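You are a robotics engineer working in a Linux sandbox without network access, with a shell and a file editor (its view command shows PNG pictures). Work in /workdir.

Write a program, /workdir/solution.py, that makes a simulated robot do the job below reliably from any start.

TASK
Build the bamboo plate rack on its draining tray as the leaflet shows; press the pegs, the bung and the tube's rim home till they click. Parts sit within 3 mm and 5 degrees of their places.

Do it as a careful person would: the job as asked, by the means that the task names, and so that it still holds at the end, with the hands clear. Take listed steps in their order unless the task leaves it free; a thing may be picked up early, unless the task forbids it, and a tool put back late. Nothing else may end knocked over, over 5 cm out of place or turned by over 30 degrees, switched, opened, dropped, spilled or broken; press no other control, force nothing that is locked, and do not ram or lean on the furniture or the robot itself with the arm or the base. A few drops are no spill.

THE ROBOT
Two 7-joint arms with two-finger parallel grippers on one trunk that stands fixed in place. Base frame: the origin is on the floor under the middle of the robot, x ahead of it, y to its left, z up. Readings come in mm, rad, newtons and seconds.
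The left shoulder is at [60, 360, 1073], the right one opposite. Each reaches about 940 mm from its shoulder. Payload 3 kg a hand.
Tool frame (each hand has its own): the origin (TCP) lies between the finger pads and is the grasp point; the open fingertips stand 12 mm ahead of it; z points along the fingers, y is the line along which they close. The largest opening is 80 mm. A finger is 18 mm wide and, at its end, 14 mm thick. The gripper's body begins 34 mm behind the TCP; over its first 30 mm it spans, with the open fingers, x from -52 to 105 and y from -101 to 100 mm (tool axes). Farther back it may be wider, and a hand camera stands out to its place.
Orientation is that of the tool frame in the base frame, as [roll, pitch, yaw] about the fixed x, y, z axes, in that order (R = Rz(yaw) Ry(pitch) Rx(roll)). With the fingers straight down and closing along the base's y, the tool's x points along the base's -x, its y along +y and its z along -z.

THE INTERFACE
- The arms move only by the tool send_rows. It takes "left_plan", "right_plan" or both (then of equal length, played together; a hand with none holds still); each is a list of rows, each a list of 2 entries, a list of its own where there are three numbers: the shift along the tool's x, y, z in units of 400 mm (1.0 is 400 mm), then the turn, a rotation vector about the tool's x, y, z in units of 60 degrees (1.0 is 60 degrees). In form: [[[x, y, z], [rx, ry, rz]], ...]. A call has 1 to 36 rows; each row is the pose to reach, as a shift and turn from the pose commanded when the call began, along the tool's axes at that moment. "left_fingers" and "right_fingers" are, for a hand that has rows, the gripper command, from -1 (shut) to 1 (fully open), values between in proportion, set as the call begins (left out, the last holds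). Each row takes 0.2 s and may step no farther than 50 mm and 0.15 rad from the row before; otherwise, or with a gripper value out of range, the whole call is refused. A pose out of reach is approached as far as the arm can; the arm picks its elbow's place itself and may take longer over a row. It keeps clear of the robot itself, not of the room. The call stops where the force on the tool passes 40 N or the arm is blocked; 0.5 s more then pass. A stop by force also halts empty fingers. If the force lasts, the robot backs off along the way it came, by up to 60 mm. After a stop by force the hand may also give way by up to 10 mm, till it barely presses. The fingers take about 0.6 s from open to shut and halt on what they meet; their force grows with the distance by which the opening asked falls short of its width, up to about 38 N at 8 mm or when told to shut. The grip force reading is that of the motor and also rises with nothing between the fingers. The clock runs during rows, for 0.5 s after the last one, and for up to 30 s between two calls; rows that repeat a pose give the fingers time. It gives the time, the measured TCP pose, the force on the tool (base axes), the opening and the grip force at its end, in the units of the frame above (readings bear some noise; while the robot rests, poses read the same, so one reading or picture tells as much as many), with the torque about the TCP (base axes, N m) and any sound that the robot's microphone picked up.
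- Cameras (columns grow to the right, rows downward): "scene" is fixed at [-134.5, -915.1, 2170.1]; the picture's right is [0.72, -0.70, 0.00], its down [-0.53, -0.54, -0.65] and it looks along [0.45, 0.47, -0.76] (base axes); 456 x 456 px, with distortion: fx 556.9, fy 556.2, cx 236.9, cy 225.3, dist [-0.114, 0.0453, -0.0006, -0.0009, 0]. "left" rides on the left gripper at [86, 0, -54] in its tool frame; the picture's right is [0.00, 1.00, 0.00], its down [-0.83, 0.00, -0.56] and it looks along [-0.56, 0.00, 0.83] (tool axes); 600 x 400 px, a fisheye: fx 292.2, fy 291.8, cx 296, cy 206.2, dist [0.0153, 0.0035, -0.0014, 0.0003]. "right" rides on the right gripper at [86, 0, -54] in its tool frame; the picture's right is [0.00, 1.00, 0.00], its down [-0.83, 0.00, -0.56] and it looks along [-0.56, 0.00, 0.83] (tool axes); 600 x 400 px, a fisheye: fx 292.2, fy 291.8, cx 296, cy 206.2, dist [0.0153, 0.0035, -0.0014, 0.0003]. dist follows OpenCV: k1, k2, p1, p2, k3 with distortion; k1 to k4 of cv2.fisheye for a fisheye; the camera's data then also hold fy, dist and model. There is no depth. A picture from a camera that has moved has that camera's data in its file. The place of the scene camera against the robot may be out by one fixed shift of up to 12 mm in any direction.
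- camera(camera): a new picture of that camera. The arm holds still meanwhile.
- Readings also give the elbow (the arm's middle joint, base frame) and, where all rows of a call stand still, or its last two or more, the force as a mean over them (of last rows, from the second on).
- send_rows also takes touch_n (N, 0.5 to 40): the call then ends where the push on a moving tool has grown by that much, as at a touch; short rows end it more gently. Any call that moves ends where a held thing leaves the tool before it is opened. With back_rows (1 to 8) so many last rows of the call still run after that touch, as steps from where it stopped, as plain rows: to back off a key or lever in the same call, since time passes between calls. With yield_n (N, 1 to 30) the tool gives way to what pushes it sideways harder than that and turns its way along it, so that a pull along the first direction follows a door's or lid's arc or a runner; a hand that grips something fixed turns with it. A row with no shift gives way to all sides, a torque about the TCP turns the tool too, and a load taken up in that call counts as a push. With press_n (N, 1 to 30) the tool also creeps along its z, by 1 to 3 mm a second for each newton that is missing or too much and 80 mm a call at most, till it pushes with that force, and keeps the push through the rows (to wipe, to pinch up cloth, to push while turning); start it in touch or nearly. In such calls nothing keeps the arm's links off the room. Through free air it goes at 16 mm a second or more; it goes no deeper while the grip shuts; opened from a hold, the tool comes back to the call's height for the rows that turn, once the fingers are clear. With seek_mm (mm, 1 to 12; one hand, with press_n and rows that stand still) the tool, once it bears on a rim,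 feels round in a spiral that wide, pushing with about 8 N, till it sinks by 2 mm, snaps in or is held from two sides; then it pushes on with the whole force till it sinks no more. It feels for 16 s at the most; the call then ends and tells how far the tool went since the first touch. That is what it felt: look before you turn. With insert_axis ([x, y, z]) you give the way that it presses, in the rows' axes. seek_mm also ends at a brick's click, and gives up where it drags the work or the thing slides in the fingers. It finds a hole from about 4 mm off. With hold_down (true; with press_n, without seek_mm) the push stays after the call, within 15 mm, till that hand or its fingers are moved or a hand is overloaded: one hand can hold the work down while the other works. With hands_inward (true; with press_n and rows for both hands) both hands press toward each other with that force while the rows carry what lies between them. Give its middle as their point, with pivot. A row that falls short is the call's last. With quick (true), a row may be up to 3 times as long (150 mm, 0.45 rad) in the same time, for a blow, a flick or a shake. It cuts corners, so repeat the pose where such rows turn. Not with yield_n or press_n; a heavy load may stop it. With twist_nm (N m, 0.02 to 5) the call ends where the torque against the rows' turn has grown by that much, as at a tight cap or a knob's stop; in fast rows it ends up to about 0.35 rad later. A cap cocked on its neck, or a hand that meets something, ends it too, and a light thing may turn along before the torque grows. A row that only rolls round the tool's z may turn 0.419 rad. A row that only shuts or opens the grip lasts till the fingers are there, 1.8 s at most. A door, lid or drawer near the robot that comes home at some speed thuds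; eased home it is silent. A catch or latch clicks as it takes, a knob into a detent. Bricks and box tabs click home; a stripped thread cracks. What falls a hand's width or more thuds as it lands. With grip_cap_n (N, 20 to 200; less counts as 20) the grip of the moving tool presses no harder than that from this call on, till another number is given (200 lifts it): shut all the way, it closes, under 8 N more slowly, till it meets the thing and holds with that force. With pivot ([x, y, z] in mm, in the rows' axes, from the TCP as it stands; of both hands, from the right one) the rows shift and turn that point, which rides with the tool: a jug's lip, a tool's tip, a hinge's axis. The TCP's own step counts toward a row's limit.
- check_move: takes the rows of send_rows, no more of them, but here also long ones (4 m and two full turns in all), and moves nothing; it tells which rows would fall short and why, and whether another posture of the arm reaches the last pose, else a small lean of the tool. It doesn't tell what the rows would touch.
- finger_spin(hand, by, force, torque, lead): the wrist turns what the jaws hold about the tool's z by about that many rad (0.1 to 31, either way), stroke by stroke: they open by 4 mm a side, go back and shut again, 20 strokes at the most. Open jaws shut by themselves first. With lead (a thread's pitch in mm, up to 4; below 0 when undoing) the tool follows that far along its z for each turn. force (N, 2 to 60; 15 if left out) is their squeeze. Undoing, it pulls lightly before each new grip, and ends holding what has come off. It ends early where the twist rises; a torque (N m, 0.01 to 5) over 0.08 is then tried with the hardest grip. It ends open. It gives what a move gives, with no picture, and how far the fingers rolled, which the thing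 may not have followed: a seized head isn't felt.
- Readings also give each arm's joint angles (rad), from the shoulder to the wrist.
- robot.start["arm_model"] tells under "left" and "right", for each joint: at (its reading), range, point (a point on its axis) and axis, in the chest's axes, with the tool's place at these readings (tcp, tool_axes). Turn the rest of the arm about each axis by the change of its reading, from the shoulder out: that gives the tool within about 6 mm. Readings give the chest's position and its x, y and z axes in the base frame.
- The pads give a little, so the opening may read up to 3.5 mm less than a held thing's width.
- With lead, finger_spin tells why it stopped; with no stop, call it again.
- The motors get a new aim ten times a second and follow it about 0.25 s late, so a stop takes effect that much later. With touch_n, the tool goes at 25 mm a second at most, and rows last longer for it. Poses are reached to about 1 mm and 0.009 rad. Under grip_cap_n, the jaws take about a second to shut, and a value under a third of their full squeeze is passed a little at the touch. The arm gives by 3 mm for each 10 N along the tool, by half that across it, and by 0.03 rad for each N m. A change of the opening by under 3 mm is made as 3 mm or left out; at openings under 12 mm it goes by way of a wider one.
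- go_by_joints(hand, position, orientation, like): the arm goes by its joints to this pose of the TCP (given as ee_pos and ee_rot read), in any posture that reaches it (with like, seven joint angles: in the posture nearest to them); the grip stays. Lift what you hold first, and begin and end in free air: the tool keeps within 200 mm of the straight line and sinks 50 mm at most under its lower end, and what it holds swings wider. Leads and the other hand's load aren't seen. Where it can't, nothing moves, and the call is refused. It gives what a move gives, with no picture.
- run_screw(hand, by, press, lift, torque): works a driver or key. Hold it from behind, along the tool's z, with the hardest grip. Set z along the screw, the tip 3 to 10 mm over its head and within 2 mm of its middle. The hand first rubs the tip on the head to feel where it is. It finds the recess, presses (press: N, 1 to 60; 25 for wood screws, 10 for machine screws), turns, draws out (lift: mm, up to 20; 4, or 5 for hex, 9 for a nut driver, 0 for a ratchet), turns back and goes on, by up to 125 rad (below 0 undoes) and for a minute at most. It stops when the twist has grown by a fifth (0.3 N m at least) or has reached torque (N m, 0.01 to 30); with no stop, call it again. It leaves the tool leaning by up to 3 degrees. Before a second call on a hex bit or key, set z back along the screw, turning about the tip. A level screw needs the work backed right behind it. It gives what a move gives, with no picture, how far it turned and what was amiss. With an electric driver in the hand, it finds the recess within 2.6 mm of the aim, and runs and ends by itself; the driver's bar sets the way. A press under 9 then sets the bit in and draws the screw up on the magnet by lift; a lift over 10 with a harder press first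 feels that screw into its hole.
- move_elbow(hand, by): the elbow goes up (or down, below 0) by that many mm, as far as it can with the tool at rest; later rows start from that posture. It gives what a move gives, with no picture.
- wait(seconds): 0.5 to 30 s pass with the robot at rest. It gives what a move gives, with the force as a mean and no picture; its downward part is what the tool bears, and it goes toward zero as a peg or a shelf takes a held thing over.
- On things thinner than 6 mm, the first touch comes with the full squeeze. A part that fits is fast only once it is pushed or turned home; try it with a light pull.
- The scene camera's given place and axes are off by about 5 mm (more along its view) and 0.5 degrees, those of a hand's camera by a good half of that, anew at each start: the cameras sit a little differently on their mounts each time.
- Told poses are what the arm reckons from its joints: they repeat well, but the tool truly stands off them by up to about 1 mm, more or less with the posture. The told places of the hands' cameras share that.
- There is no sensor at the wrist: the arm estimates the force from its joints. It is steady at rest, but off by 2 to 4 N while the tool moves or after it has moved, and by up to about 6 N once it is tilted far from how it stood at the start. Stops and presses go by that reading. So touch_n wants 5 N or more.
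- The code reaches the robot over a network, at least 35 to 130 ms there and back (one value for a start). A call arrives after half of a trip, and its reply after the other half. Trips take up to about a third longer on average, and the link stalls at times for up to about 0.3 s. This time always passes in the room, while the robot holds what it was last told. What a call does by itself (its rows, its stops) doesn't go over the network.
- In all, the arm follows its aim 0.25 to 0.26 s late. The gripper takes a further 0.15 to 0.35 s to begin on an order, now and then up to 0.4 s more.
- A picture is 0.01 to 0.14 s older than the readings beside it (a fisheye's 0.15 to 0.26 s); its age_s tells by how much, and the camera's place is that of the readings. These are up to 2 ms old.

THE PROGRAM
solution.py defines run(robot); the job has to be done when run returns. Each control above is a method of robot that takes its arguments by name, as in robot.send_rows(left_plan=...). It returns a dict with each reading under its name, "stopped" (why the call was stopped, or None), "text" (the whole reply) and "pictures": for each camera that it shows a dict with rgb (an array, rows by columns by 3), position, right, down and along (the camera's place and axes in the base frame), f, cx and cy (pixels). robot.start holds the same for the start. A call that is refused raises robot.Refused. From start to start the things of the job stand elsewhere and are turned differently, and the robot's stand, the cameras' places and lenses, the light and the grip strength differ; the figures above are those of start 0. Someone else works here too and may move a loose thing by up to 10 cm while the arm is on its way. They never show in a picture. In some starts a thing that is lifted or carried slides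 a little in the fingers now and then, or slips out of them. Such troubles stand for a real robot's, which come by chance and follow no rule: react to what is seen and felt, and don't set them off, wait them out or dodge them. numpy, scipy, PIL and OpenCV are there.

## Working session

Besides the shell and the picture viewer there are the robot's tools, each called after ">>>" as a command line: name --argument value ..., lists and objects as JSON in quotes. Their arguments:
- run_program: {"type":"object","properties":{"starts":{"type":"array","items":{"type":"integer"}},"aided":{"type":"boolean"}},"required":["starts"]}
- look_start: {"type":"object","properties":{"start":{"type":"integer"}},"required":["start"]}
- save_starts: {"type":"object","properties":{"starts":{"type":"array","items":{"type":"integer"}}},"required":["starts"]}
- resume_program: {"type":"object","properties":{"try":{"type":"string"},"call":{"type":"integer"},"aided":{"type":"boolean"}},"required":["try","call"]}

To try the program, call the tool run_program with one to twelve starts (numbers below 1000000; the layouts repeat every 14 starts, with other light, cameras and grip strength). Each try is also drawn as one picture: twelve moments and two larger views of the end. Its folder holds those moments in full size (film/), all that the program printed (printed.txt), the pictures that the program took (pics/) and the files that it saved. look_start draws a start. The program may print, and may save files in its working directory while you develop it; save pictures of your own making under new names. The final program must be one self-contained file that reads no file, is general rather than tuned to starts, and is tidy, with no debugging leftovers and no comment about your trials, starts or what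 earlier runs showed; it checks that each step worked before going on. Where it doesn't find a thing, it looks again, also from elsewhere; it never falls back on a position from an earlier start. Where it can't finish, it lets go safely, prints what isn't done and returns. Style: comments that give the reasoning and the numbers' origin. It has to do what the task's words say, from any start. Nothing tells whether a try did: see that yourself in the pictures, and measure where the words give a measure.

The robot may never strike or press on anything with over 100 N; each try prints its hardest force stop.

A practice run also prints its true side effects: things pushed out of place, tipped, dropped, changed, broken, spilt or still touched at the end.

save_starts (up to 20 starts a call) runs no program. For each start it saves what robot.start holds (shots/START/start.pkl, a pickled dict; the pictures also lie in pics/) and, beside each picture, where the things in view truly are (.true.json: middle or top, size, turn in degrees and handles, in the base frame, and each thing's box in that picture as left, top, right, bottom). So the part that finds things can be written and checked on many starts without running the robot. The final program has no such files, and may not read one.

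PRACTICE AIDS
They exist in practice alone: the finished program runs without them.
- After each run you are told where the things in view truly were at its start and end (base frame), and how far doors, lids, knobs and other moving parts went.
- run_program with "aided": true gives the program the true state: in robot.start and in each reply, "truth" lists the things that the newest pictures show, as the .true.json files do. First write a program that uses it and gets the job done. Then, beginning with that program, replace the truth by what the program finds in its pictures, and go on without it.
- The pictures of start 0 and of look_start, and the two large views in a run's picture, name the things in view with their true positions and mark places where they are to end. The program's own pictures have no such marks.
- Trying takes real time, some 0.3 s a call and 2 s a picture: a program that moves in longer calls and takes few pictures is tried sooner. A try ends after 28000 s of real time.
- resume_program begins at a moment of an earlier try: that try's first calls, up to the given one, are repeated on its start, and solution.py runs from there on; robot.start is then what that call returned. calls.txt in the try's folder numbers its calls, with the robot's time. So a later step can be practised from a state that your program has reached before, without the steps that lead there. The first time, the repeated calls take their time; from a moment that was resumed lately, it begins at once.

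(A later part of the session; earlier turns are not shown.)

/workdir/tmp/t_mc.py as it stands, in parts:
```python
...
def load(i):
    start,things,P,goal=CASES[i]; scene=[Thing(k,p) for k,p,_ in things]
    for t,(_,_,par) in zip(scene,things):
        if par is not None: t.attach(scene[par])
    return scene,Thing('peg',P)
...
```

View /workdir/tmp/upsets.png

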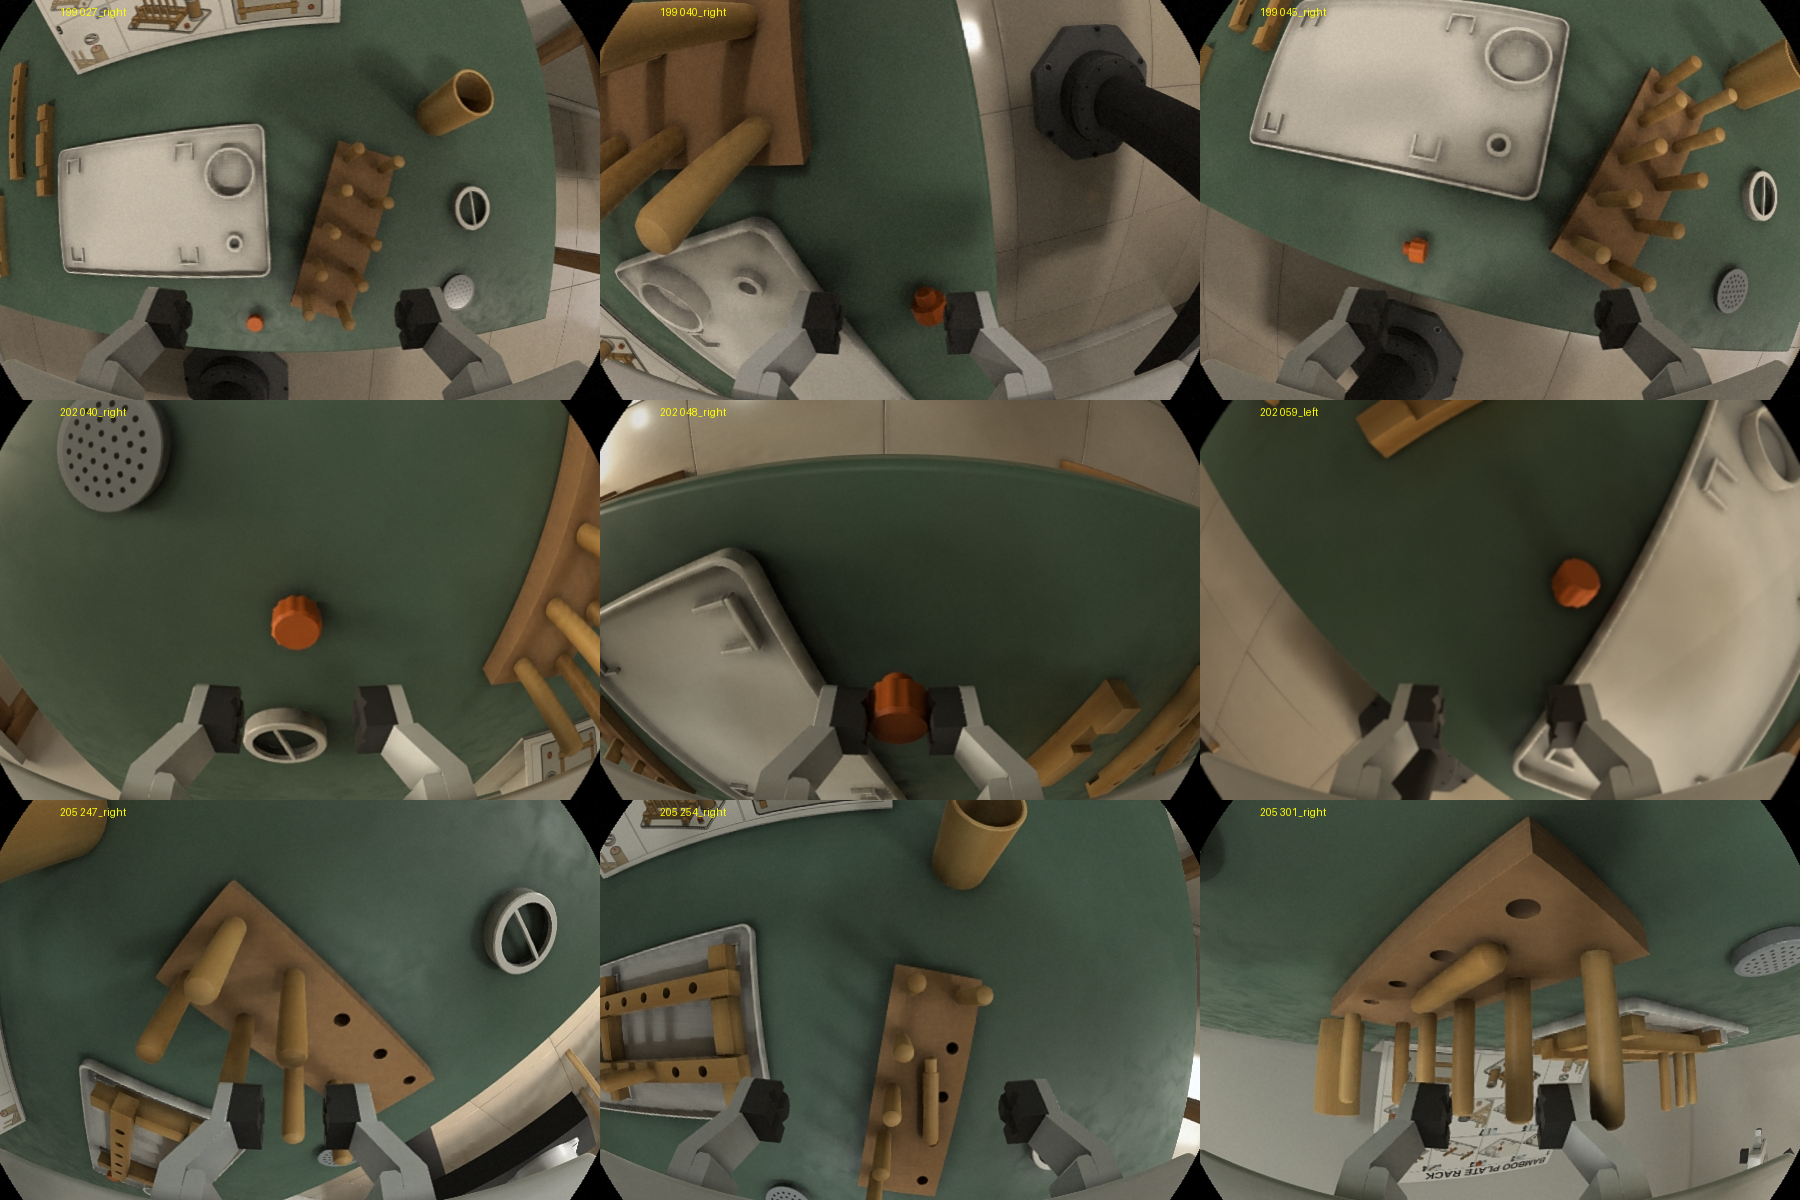

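View /workdir/tmp/cs208.png

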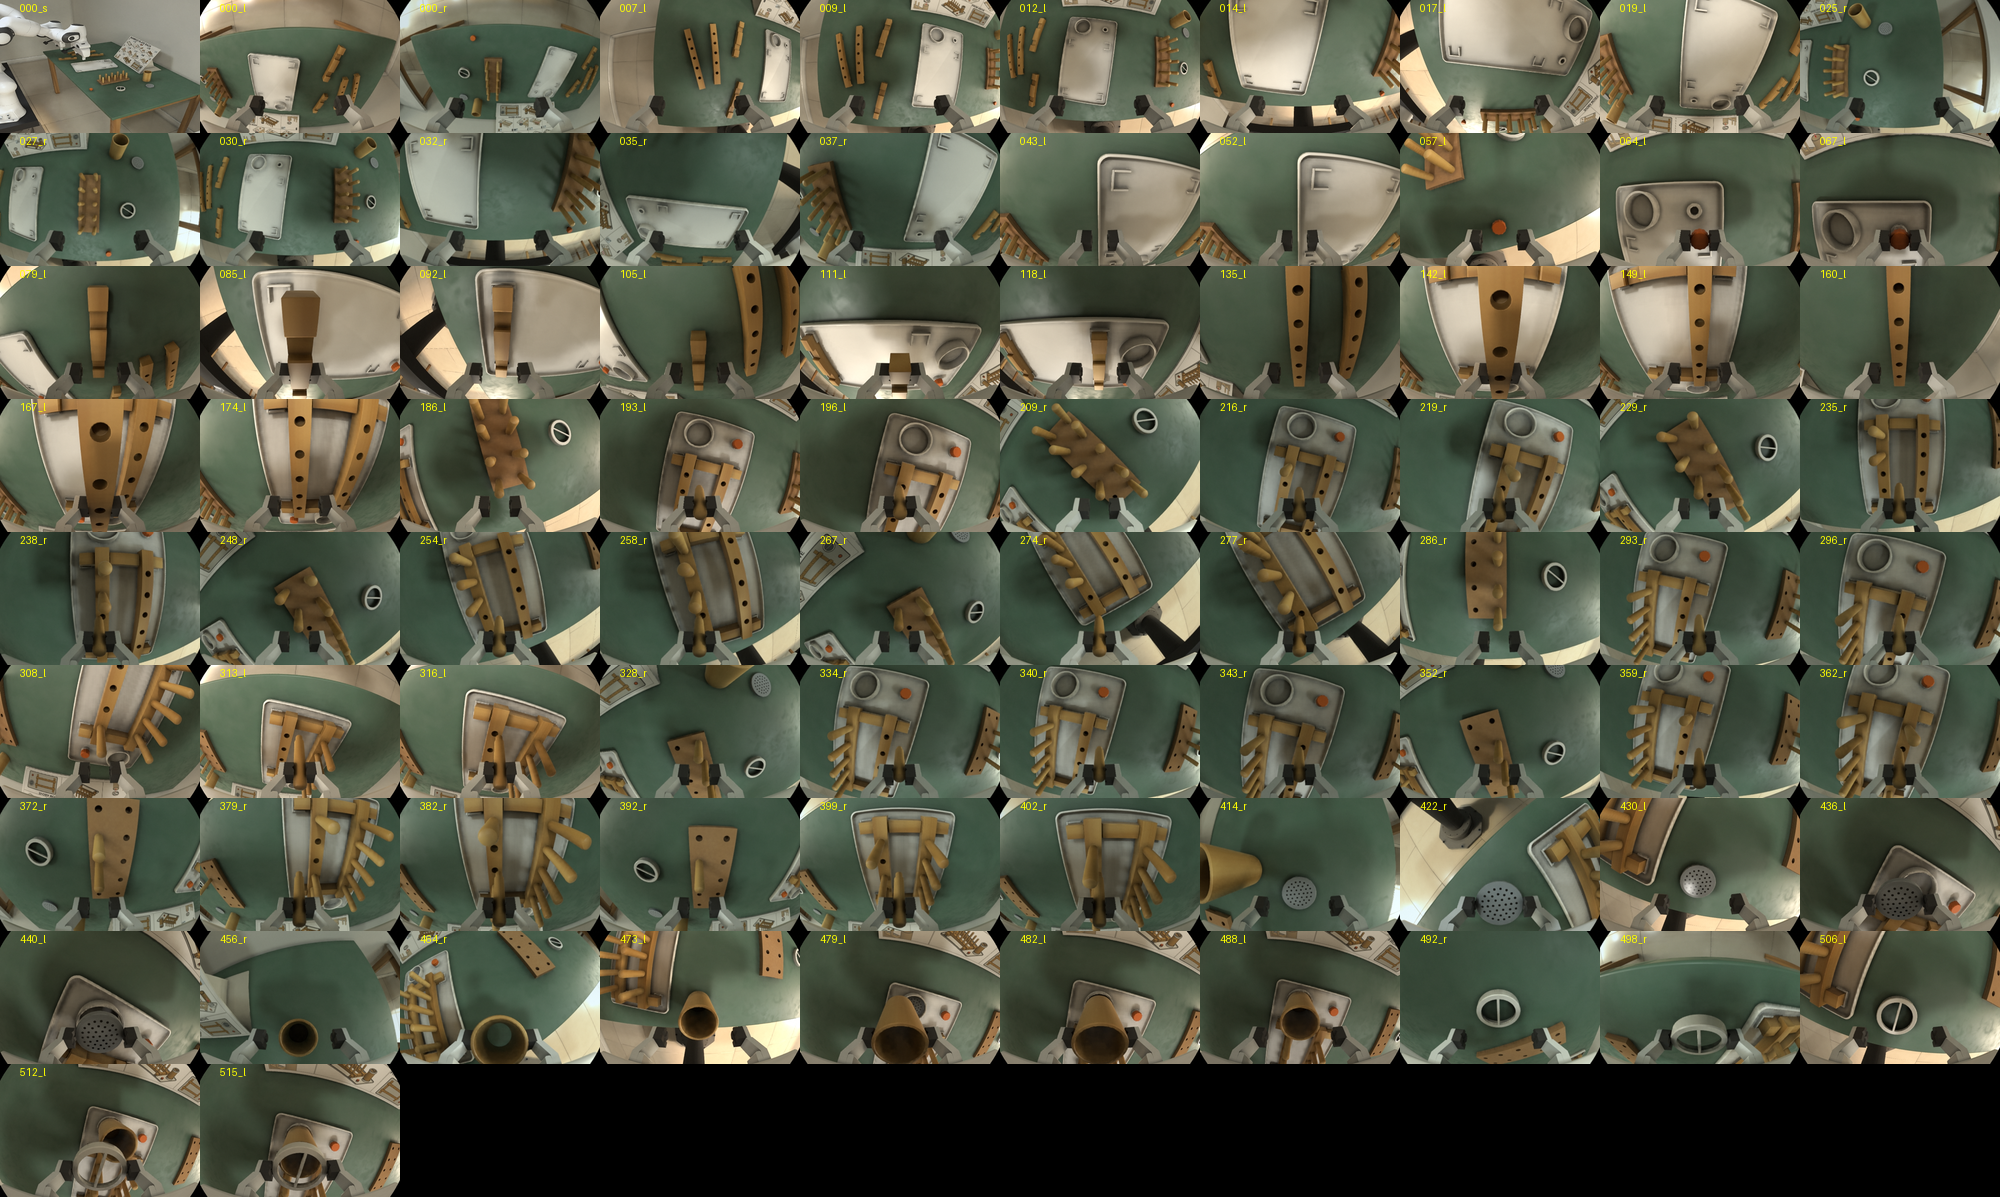

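View /workdir/tmp/cs207.png

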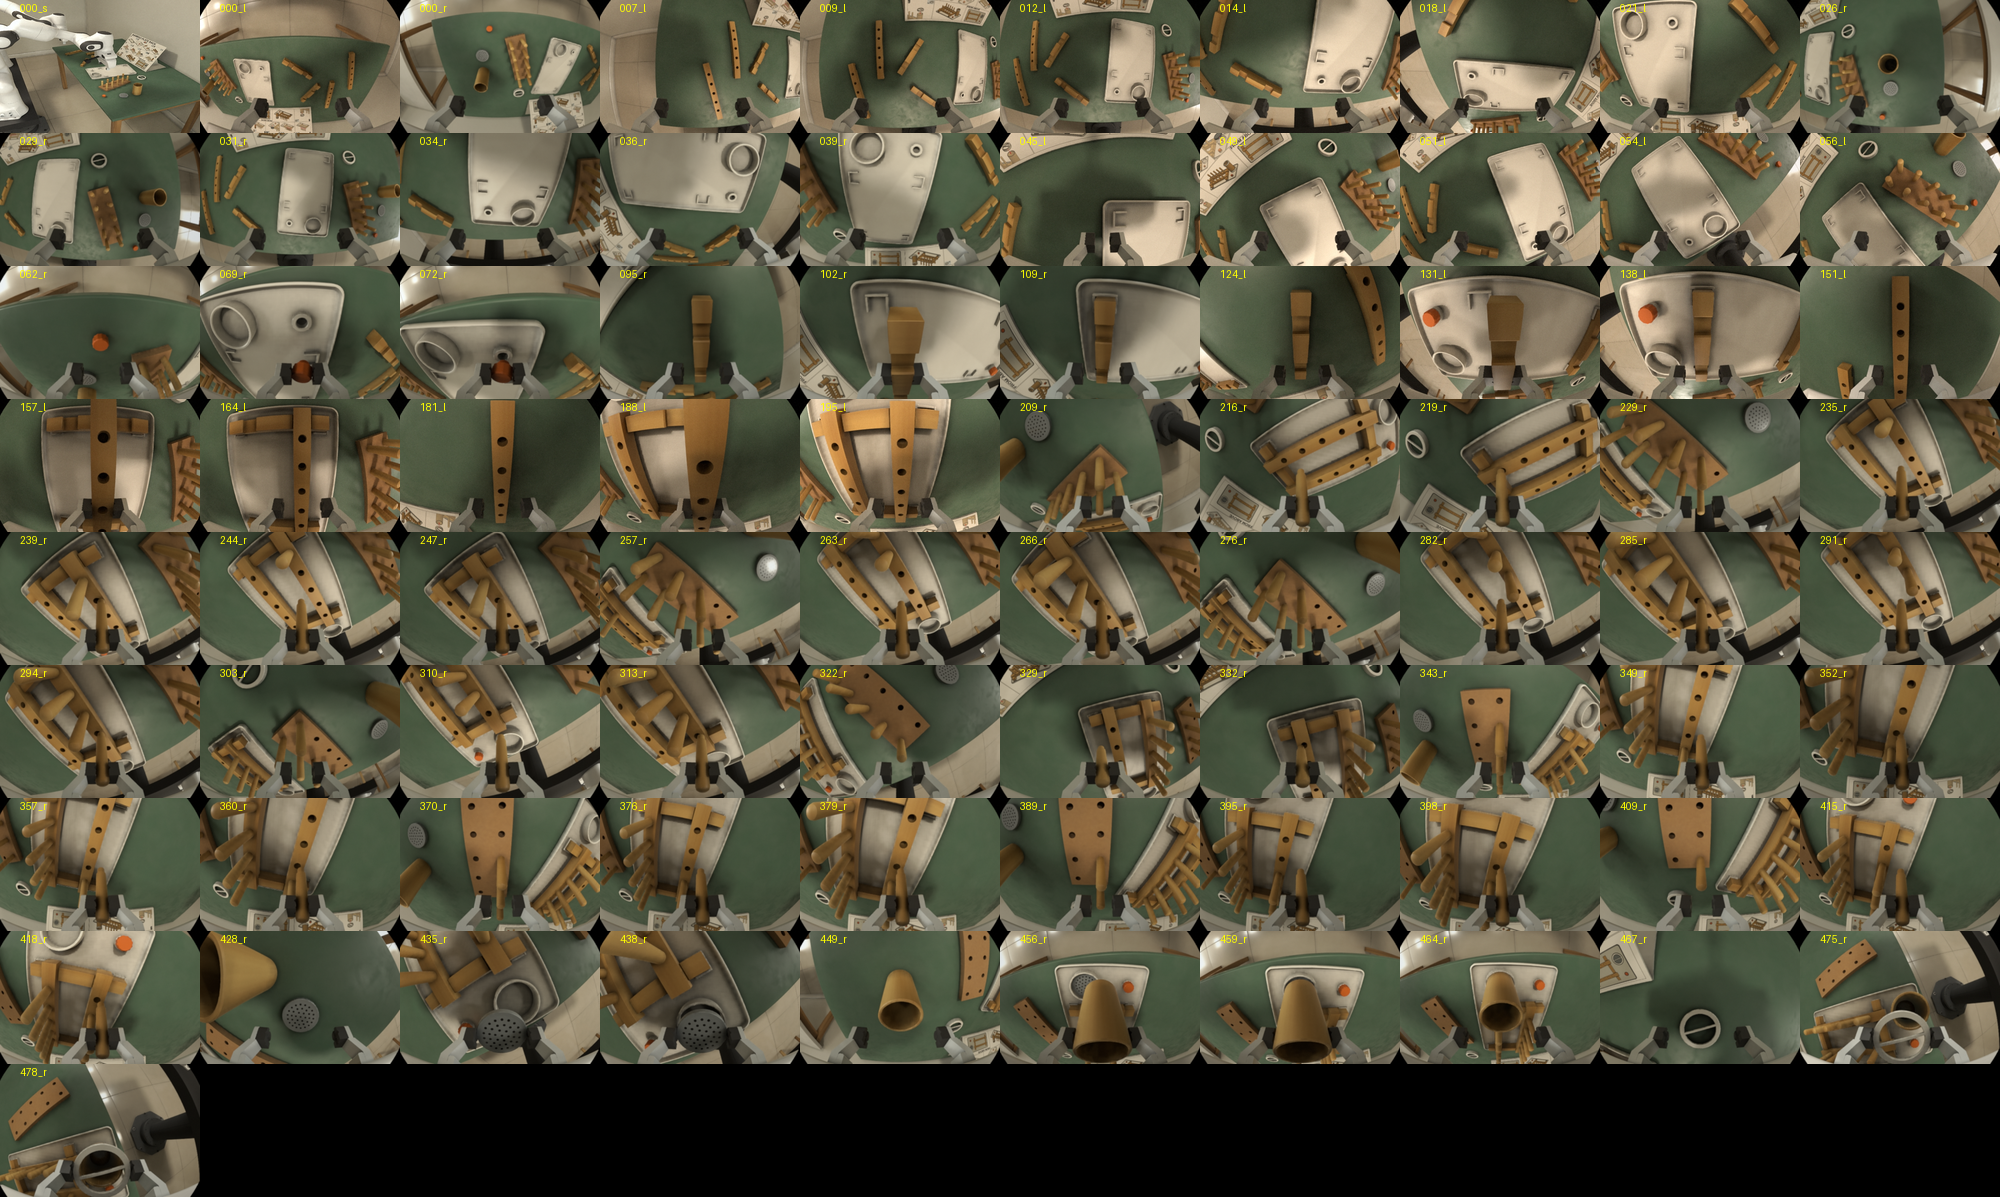

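View /workdir/tmp/cs206.png

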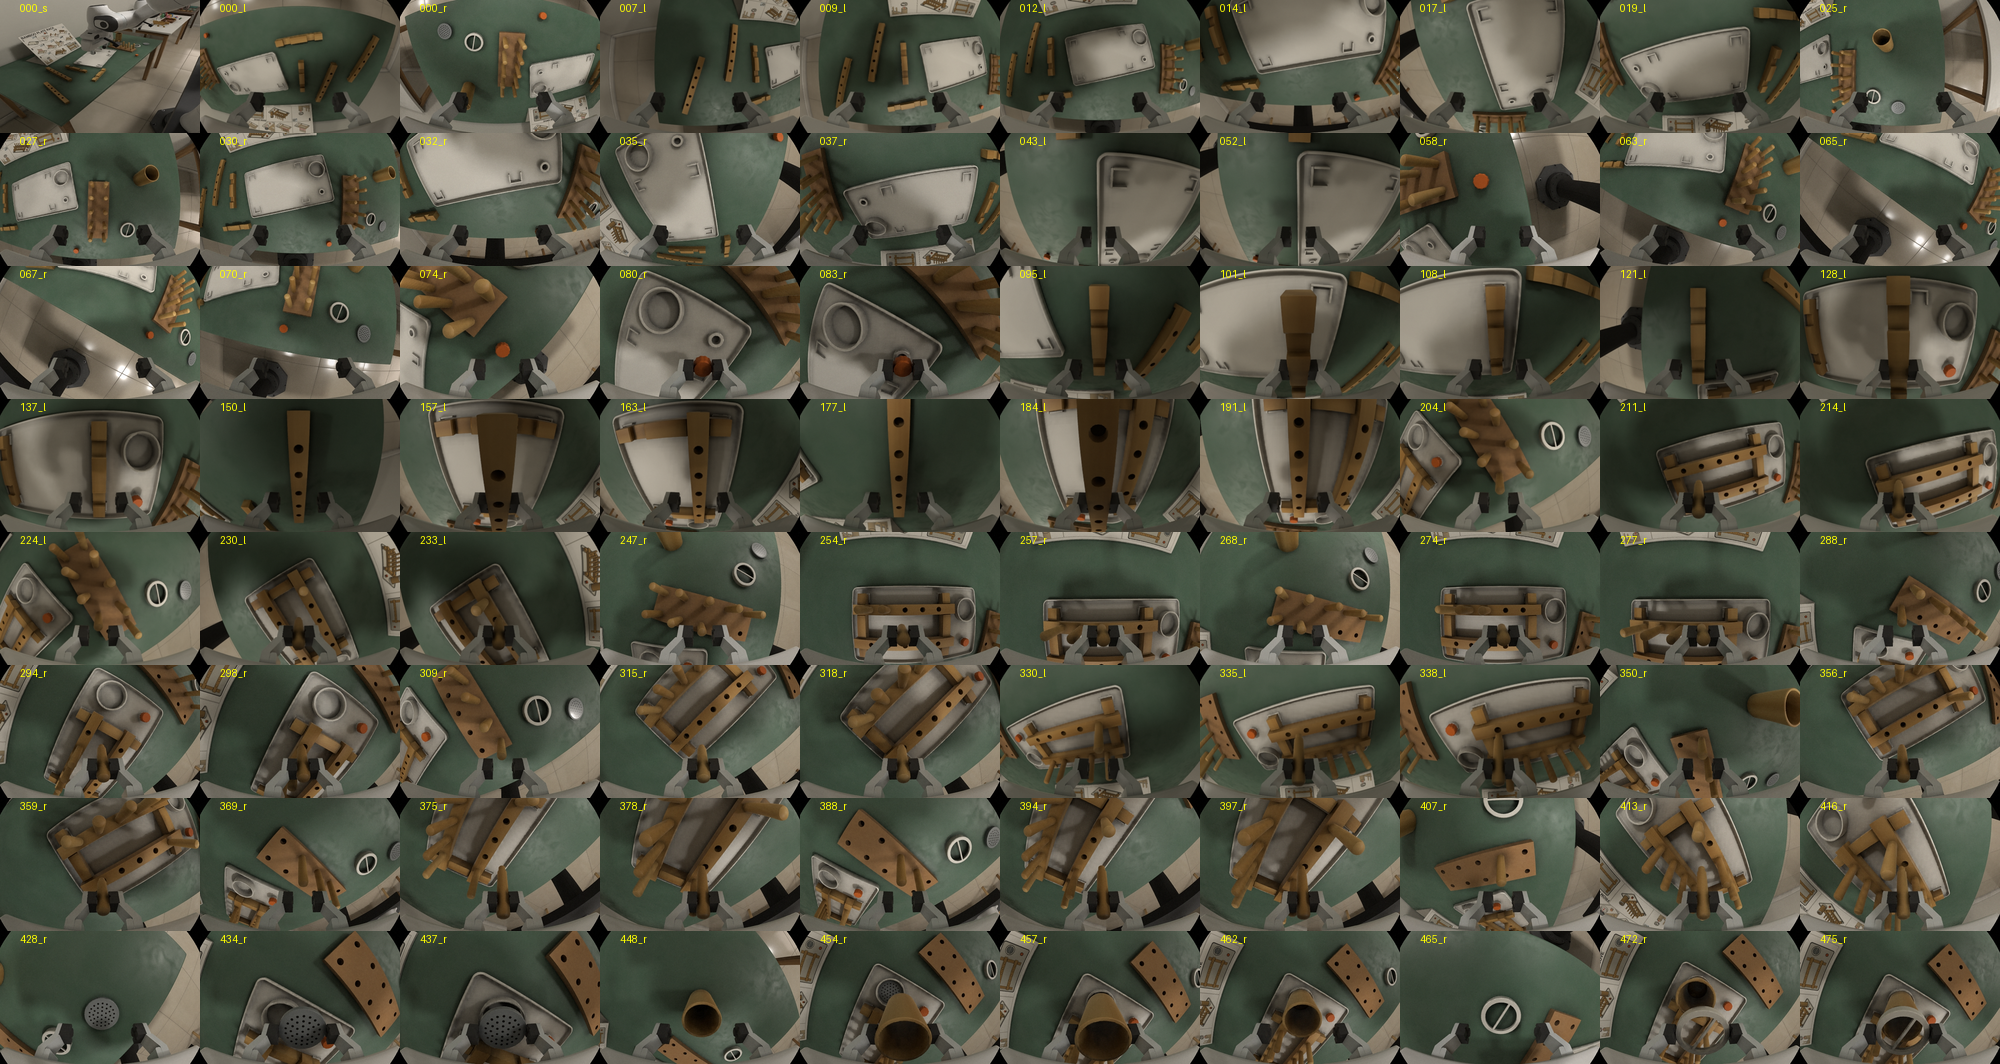

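View /workdir/tmp/cs210.png

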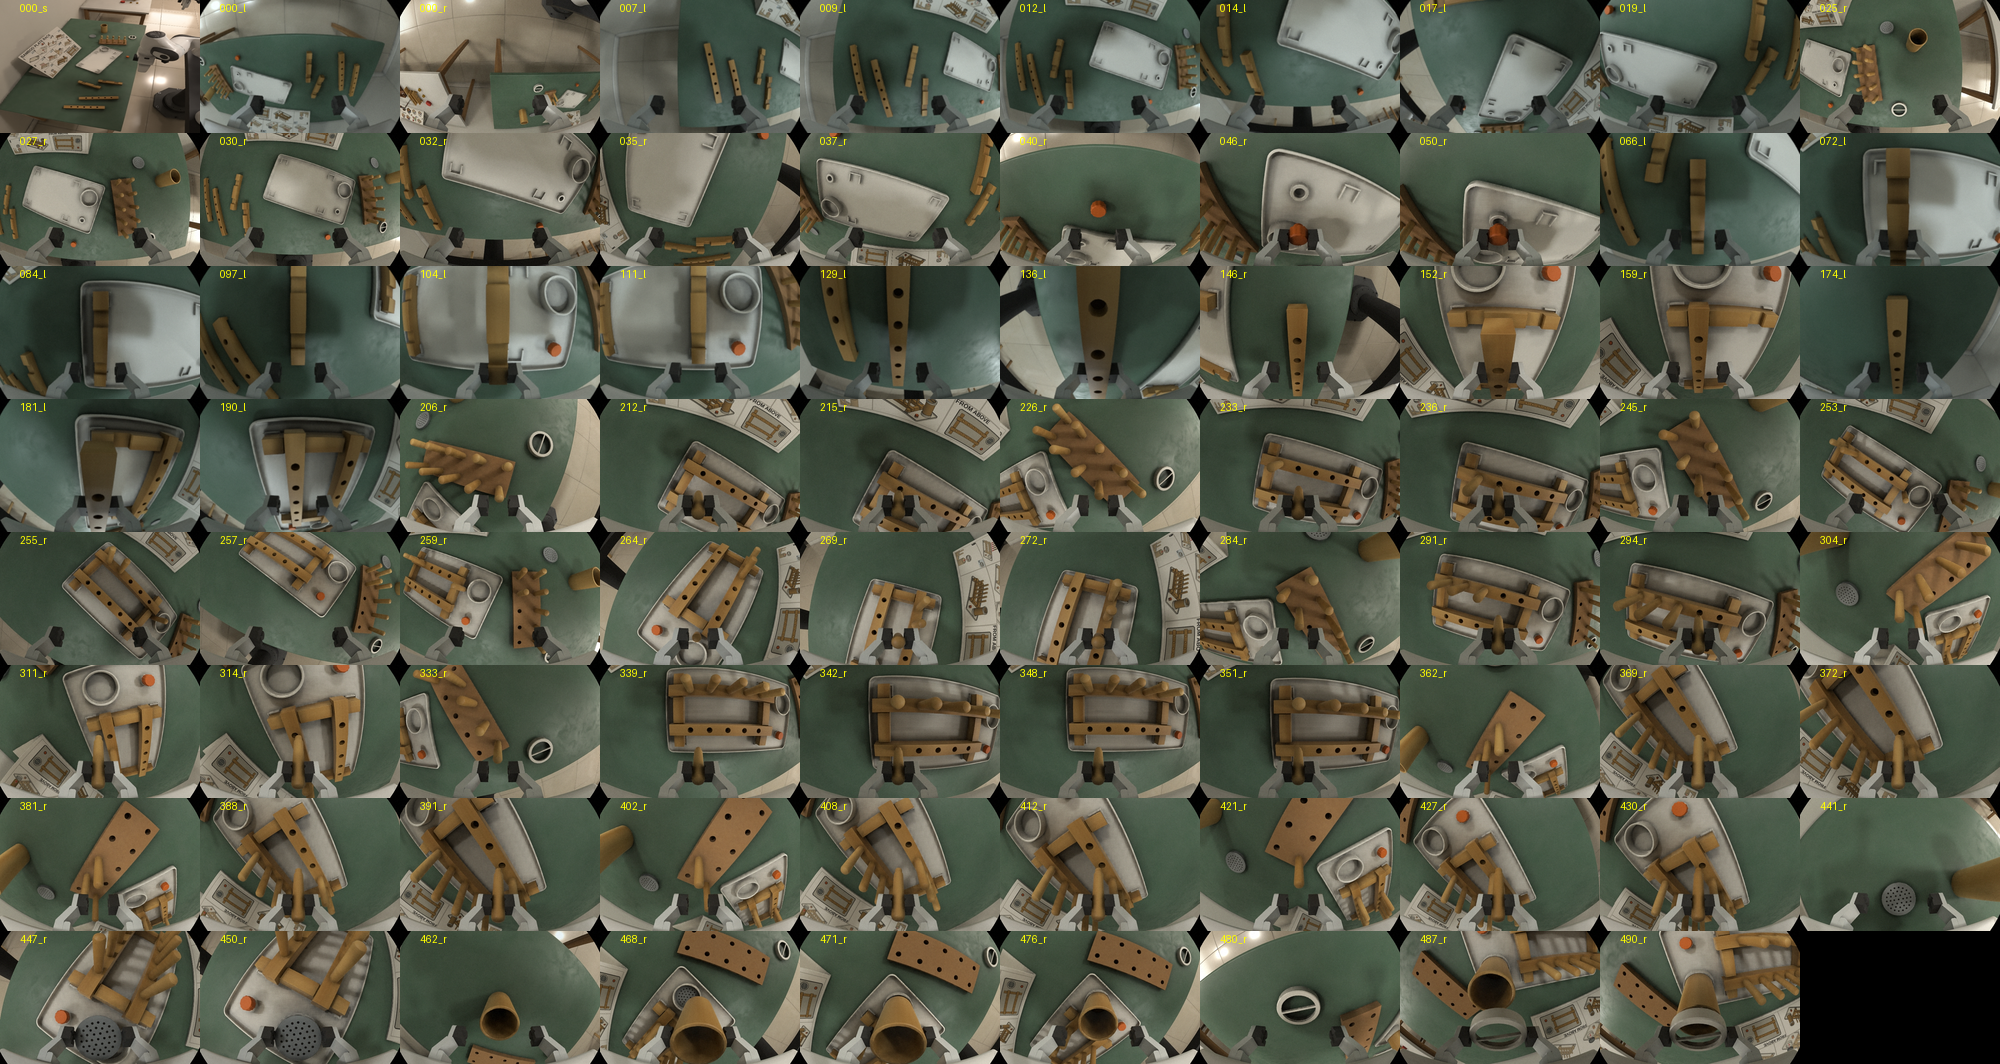

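View /workdir/tmp/cs200.png

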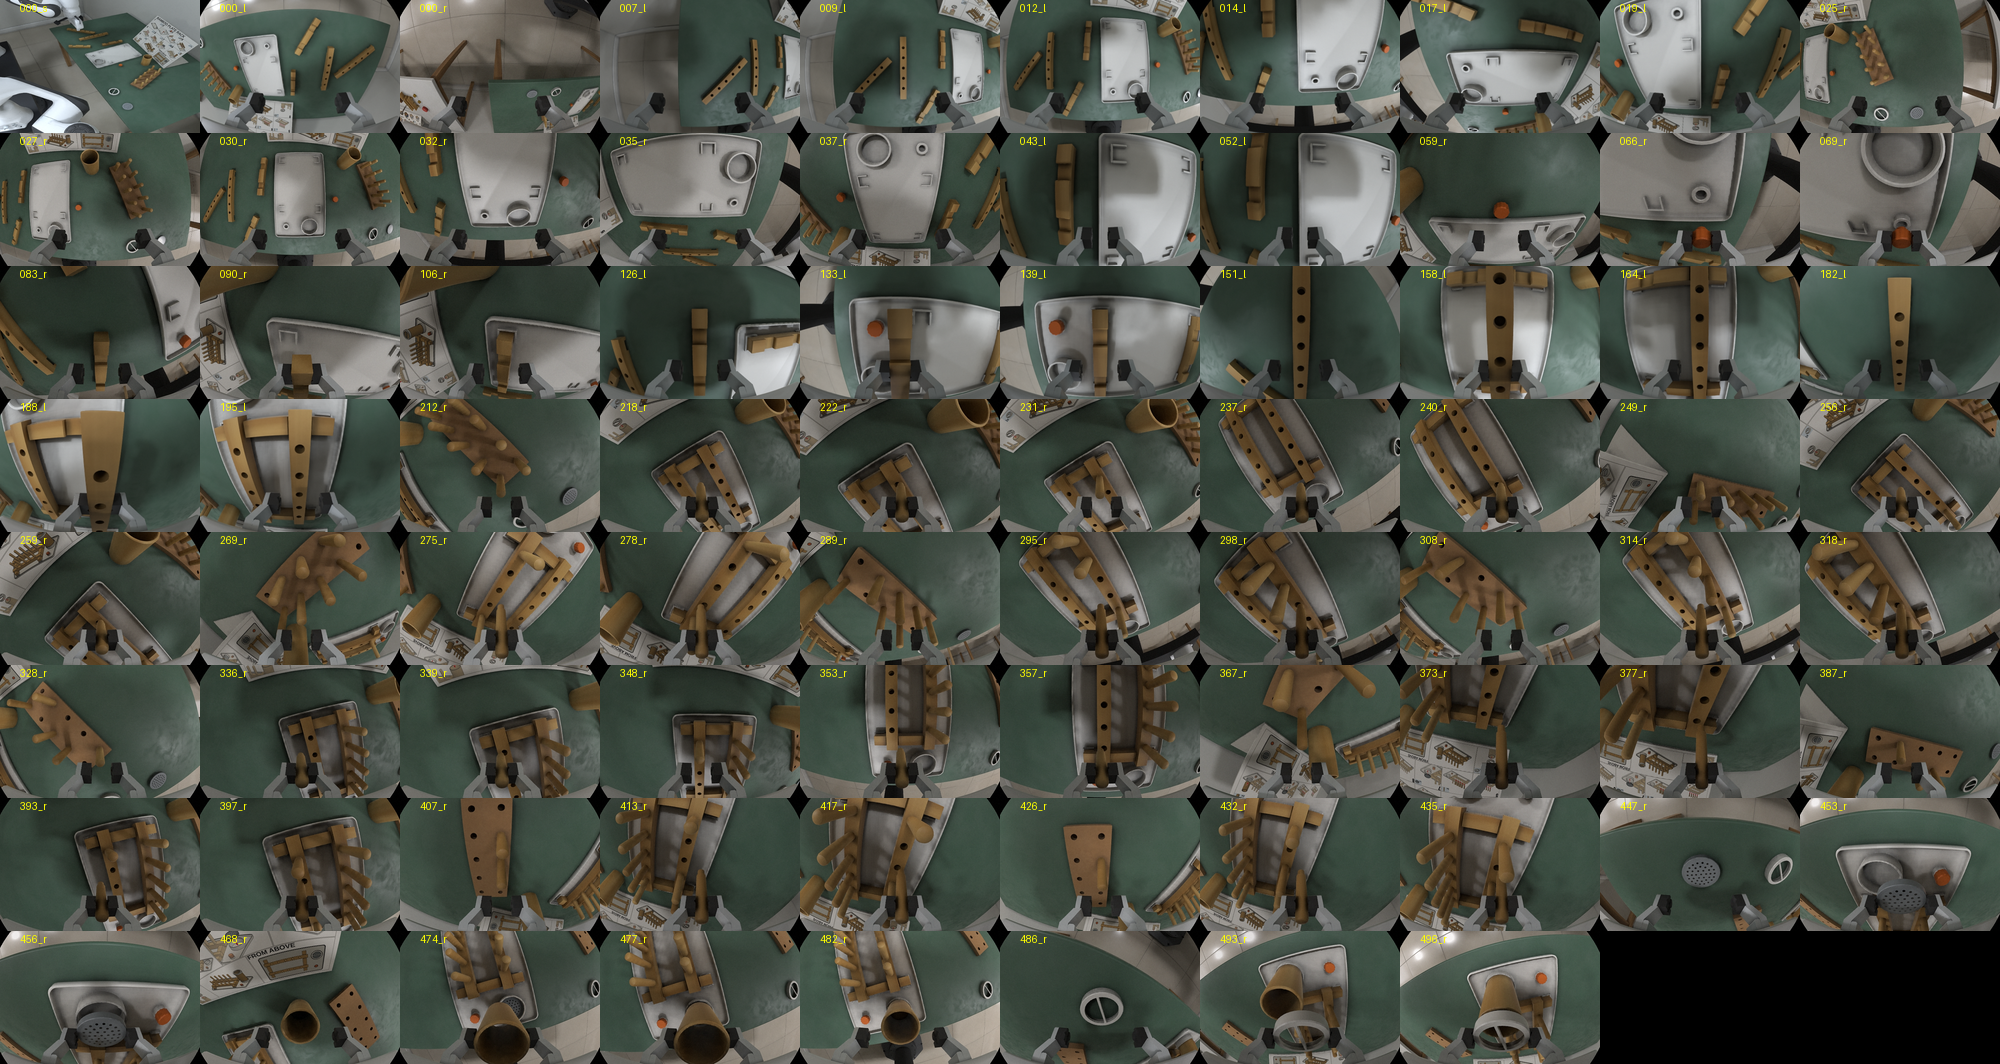

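```bash
cd /workdir && python3 - <<'E'
from PIL import Image, ImageDraw
import glob, json
items=[(210,'245_right'),(210,'253_right'),(210,'255_right'),(210,'264_right'),(206,'058_right'),(206,'063_right'),(207,'012_left'),(207,'045_left'),(207,'051_left')]
W=Image.new('RGB',(1800,1200))
for k,(s,n) in enumerate(items):
    im=Image.open(f'runs/066_start{s}/pics/{n}.png').convert('RGB')
    ImageDraw.Draw(im).text((60,6),f'{s} {n}',fill=(255,255,0))
    W.paste(im,((k%3)*600,(k//3)*400))
W.save('tmp/upsets2.png')
for n in ['027_right','030_right','032_right','035_right','037_right','040_right']:
    j=json.load(open(f'runs/066_start199/pics/{n}.json')); print(n,j.get('position'),j.get('along'))
E
```

```text
027_right [759.6, -261.4, 1103.1] [-0.0063, -0.0004, -1.0]
030_right [730.6, -50.8, 1103.2] [-0.0063, -0.0003, -1.0]
032_right [804.4, -41.2, 935.5] [-0.5581, 0.0009, -0.8298]
035_right [718.5, -127.5, 934.7] [0.0023, 0.561, -0.8278]
037_right [632.6, -41.3, 934.6] [0.5592, 0.0024, -0.829]
040_right [586.3, -292.0, 861.4] [0.1494, 0.5407, -0.8279]
```

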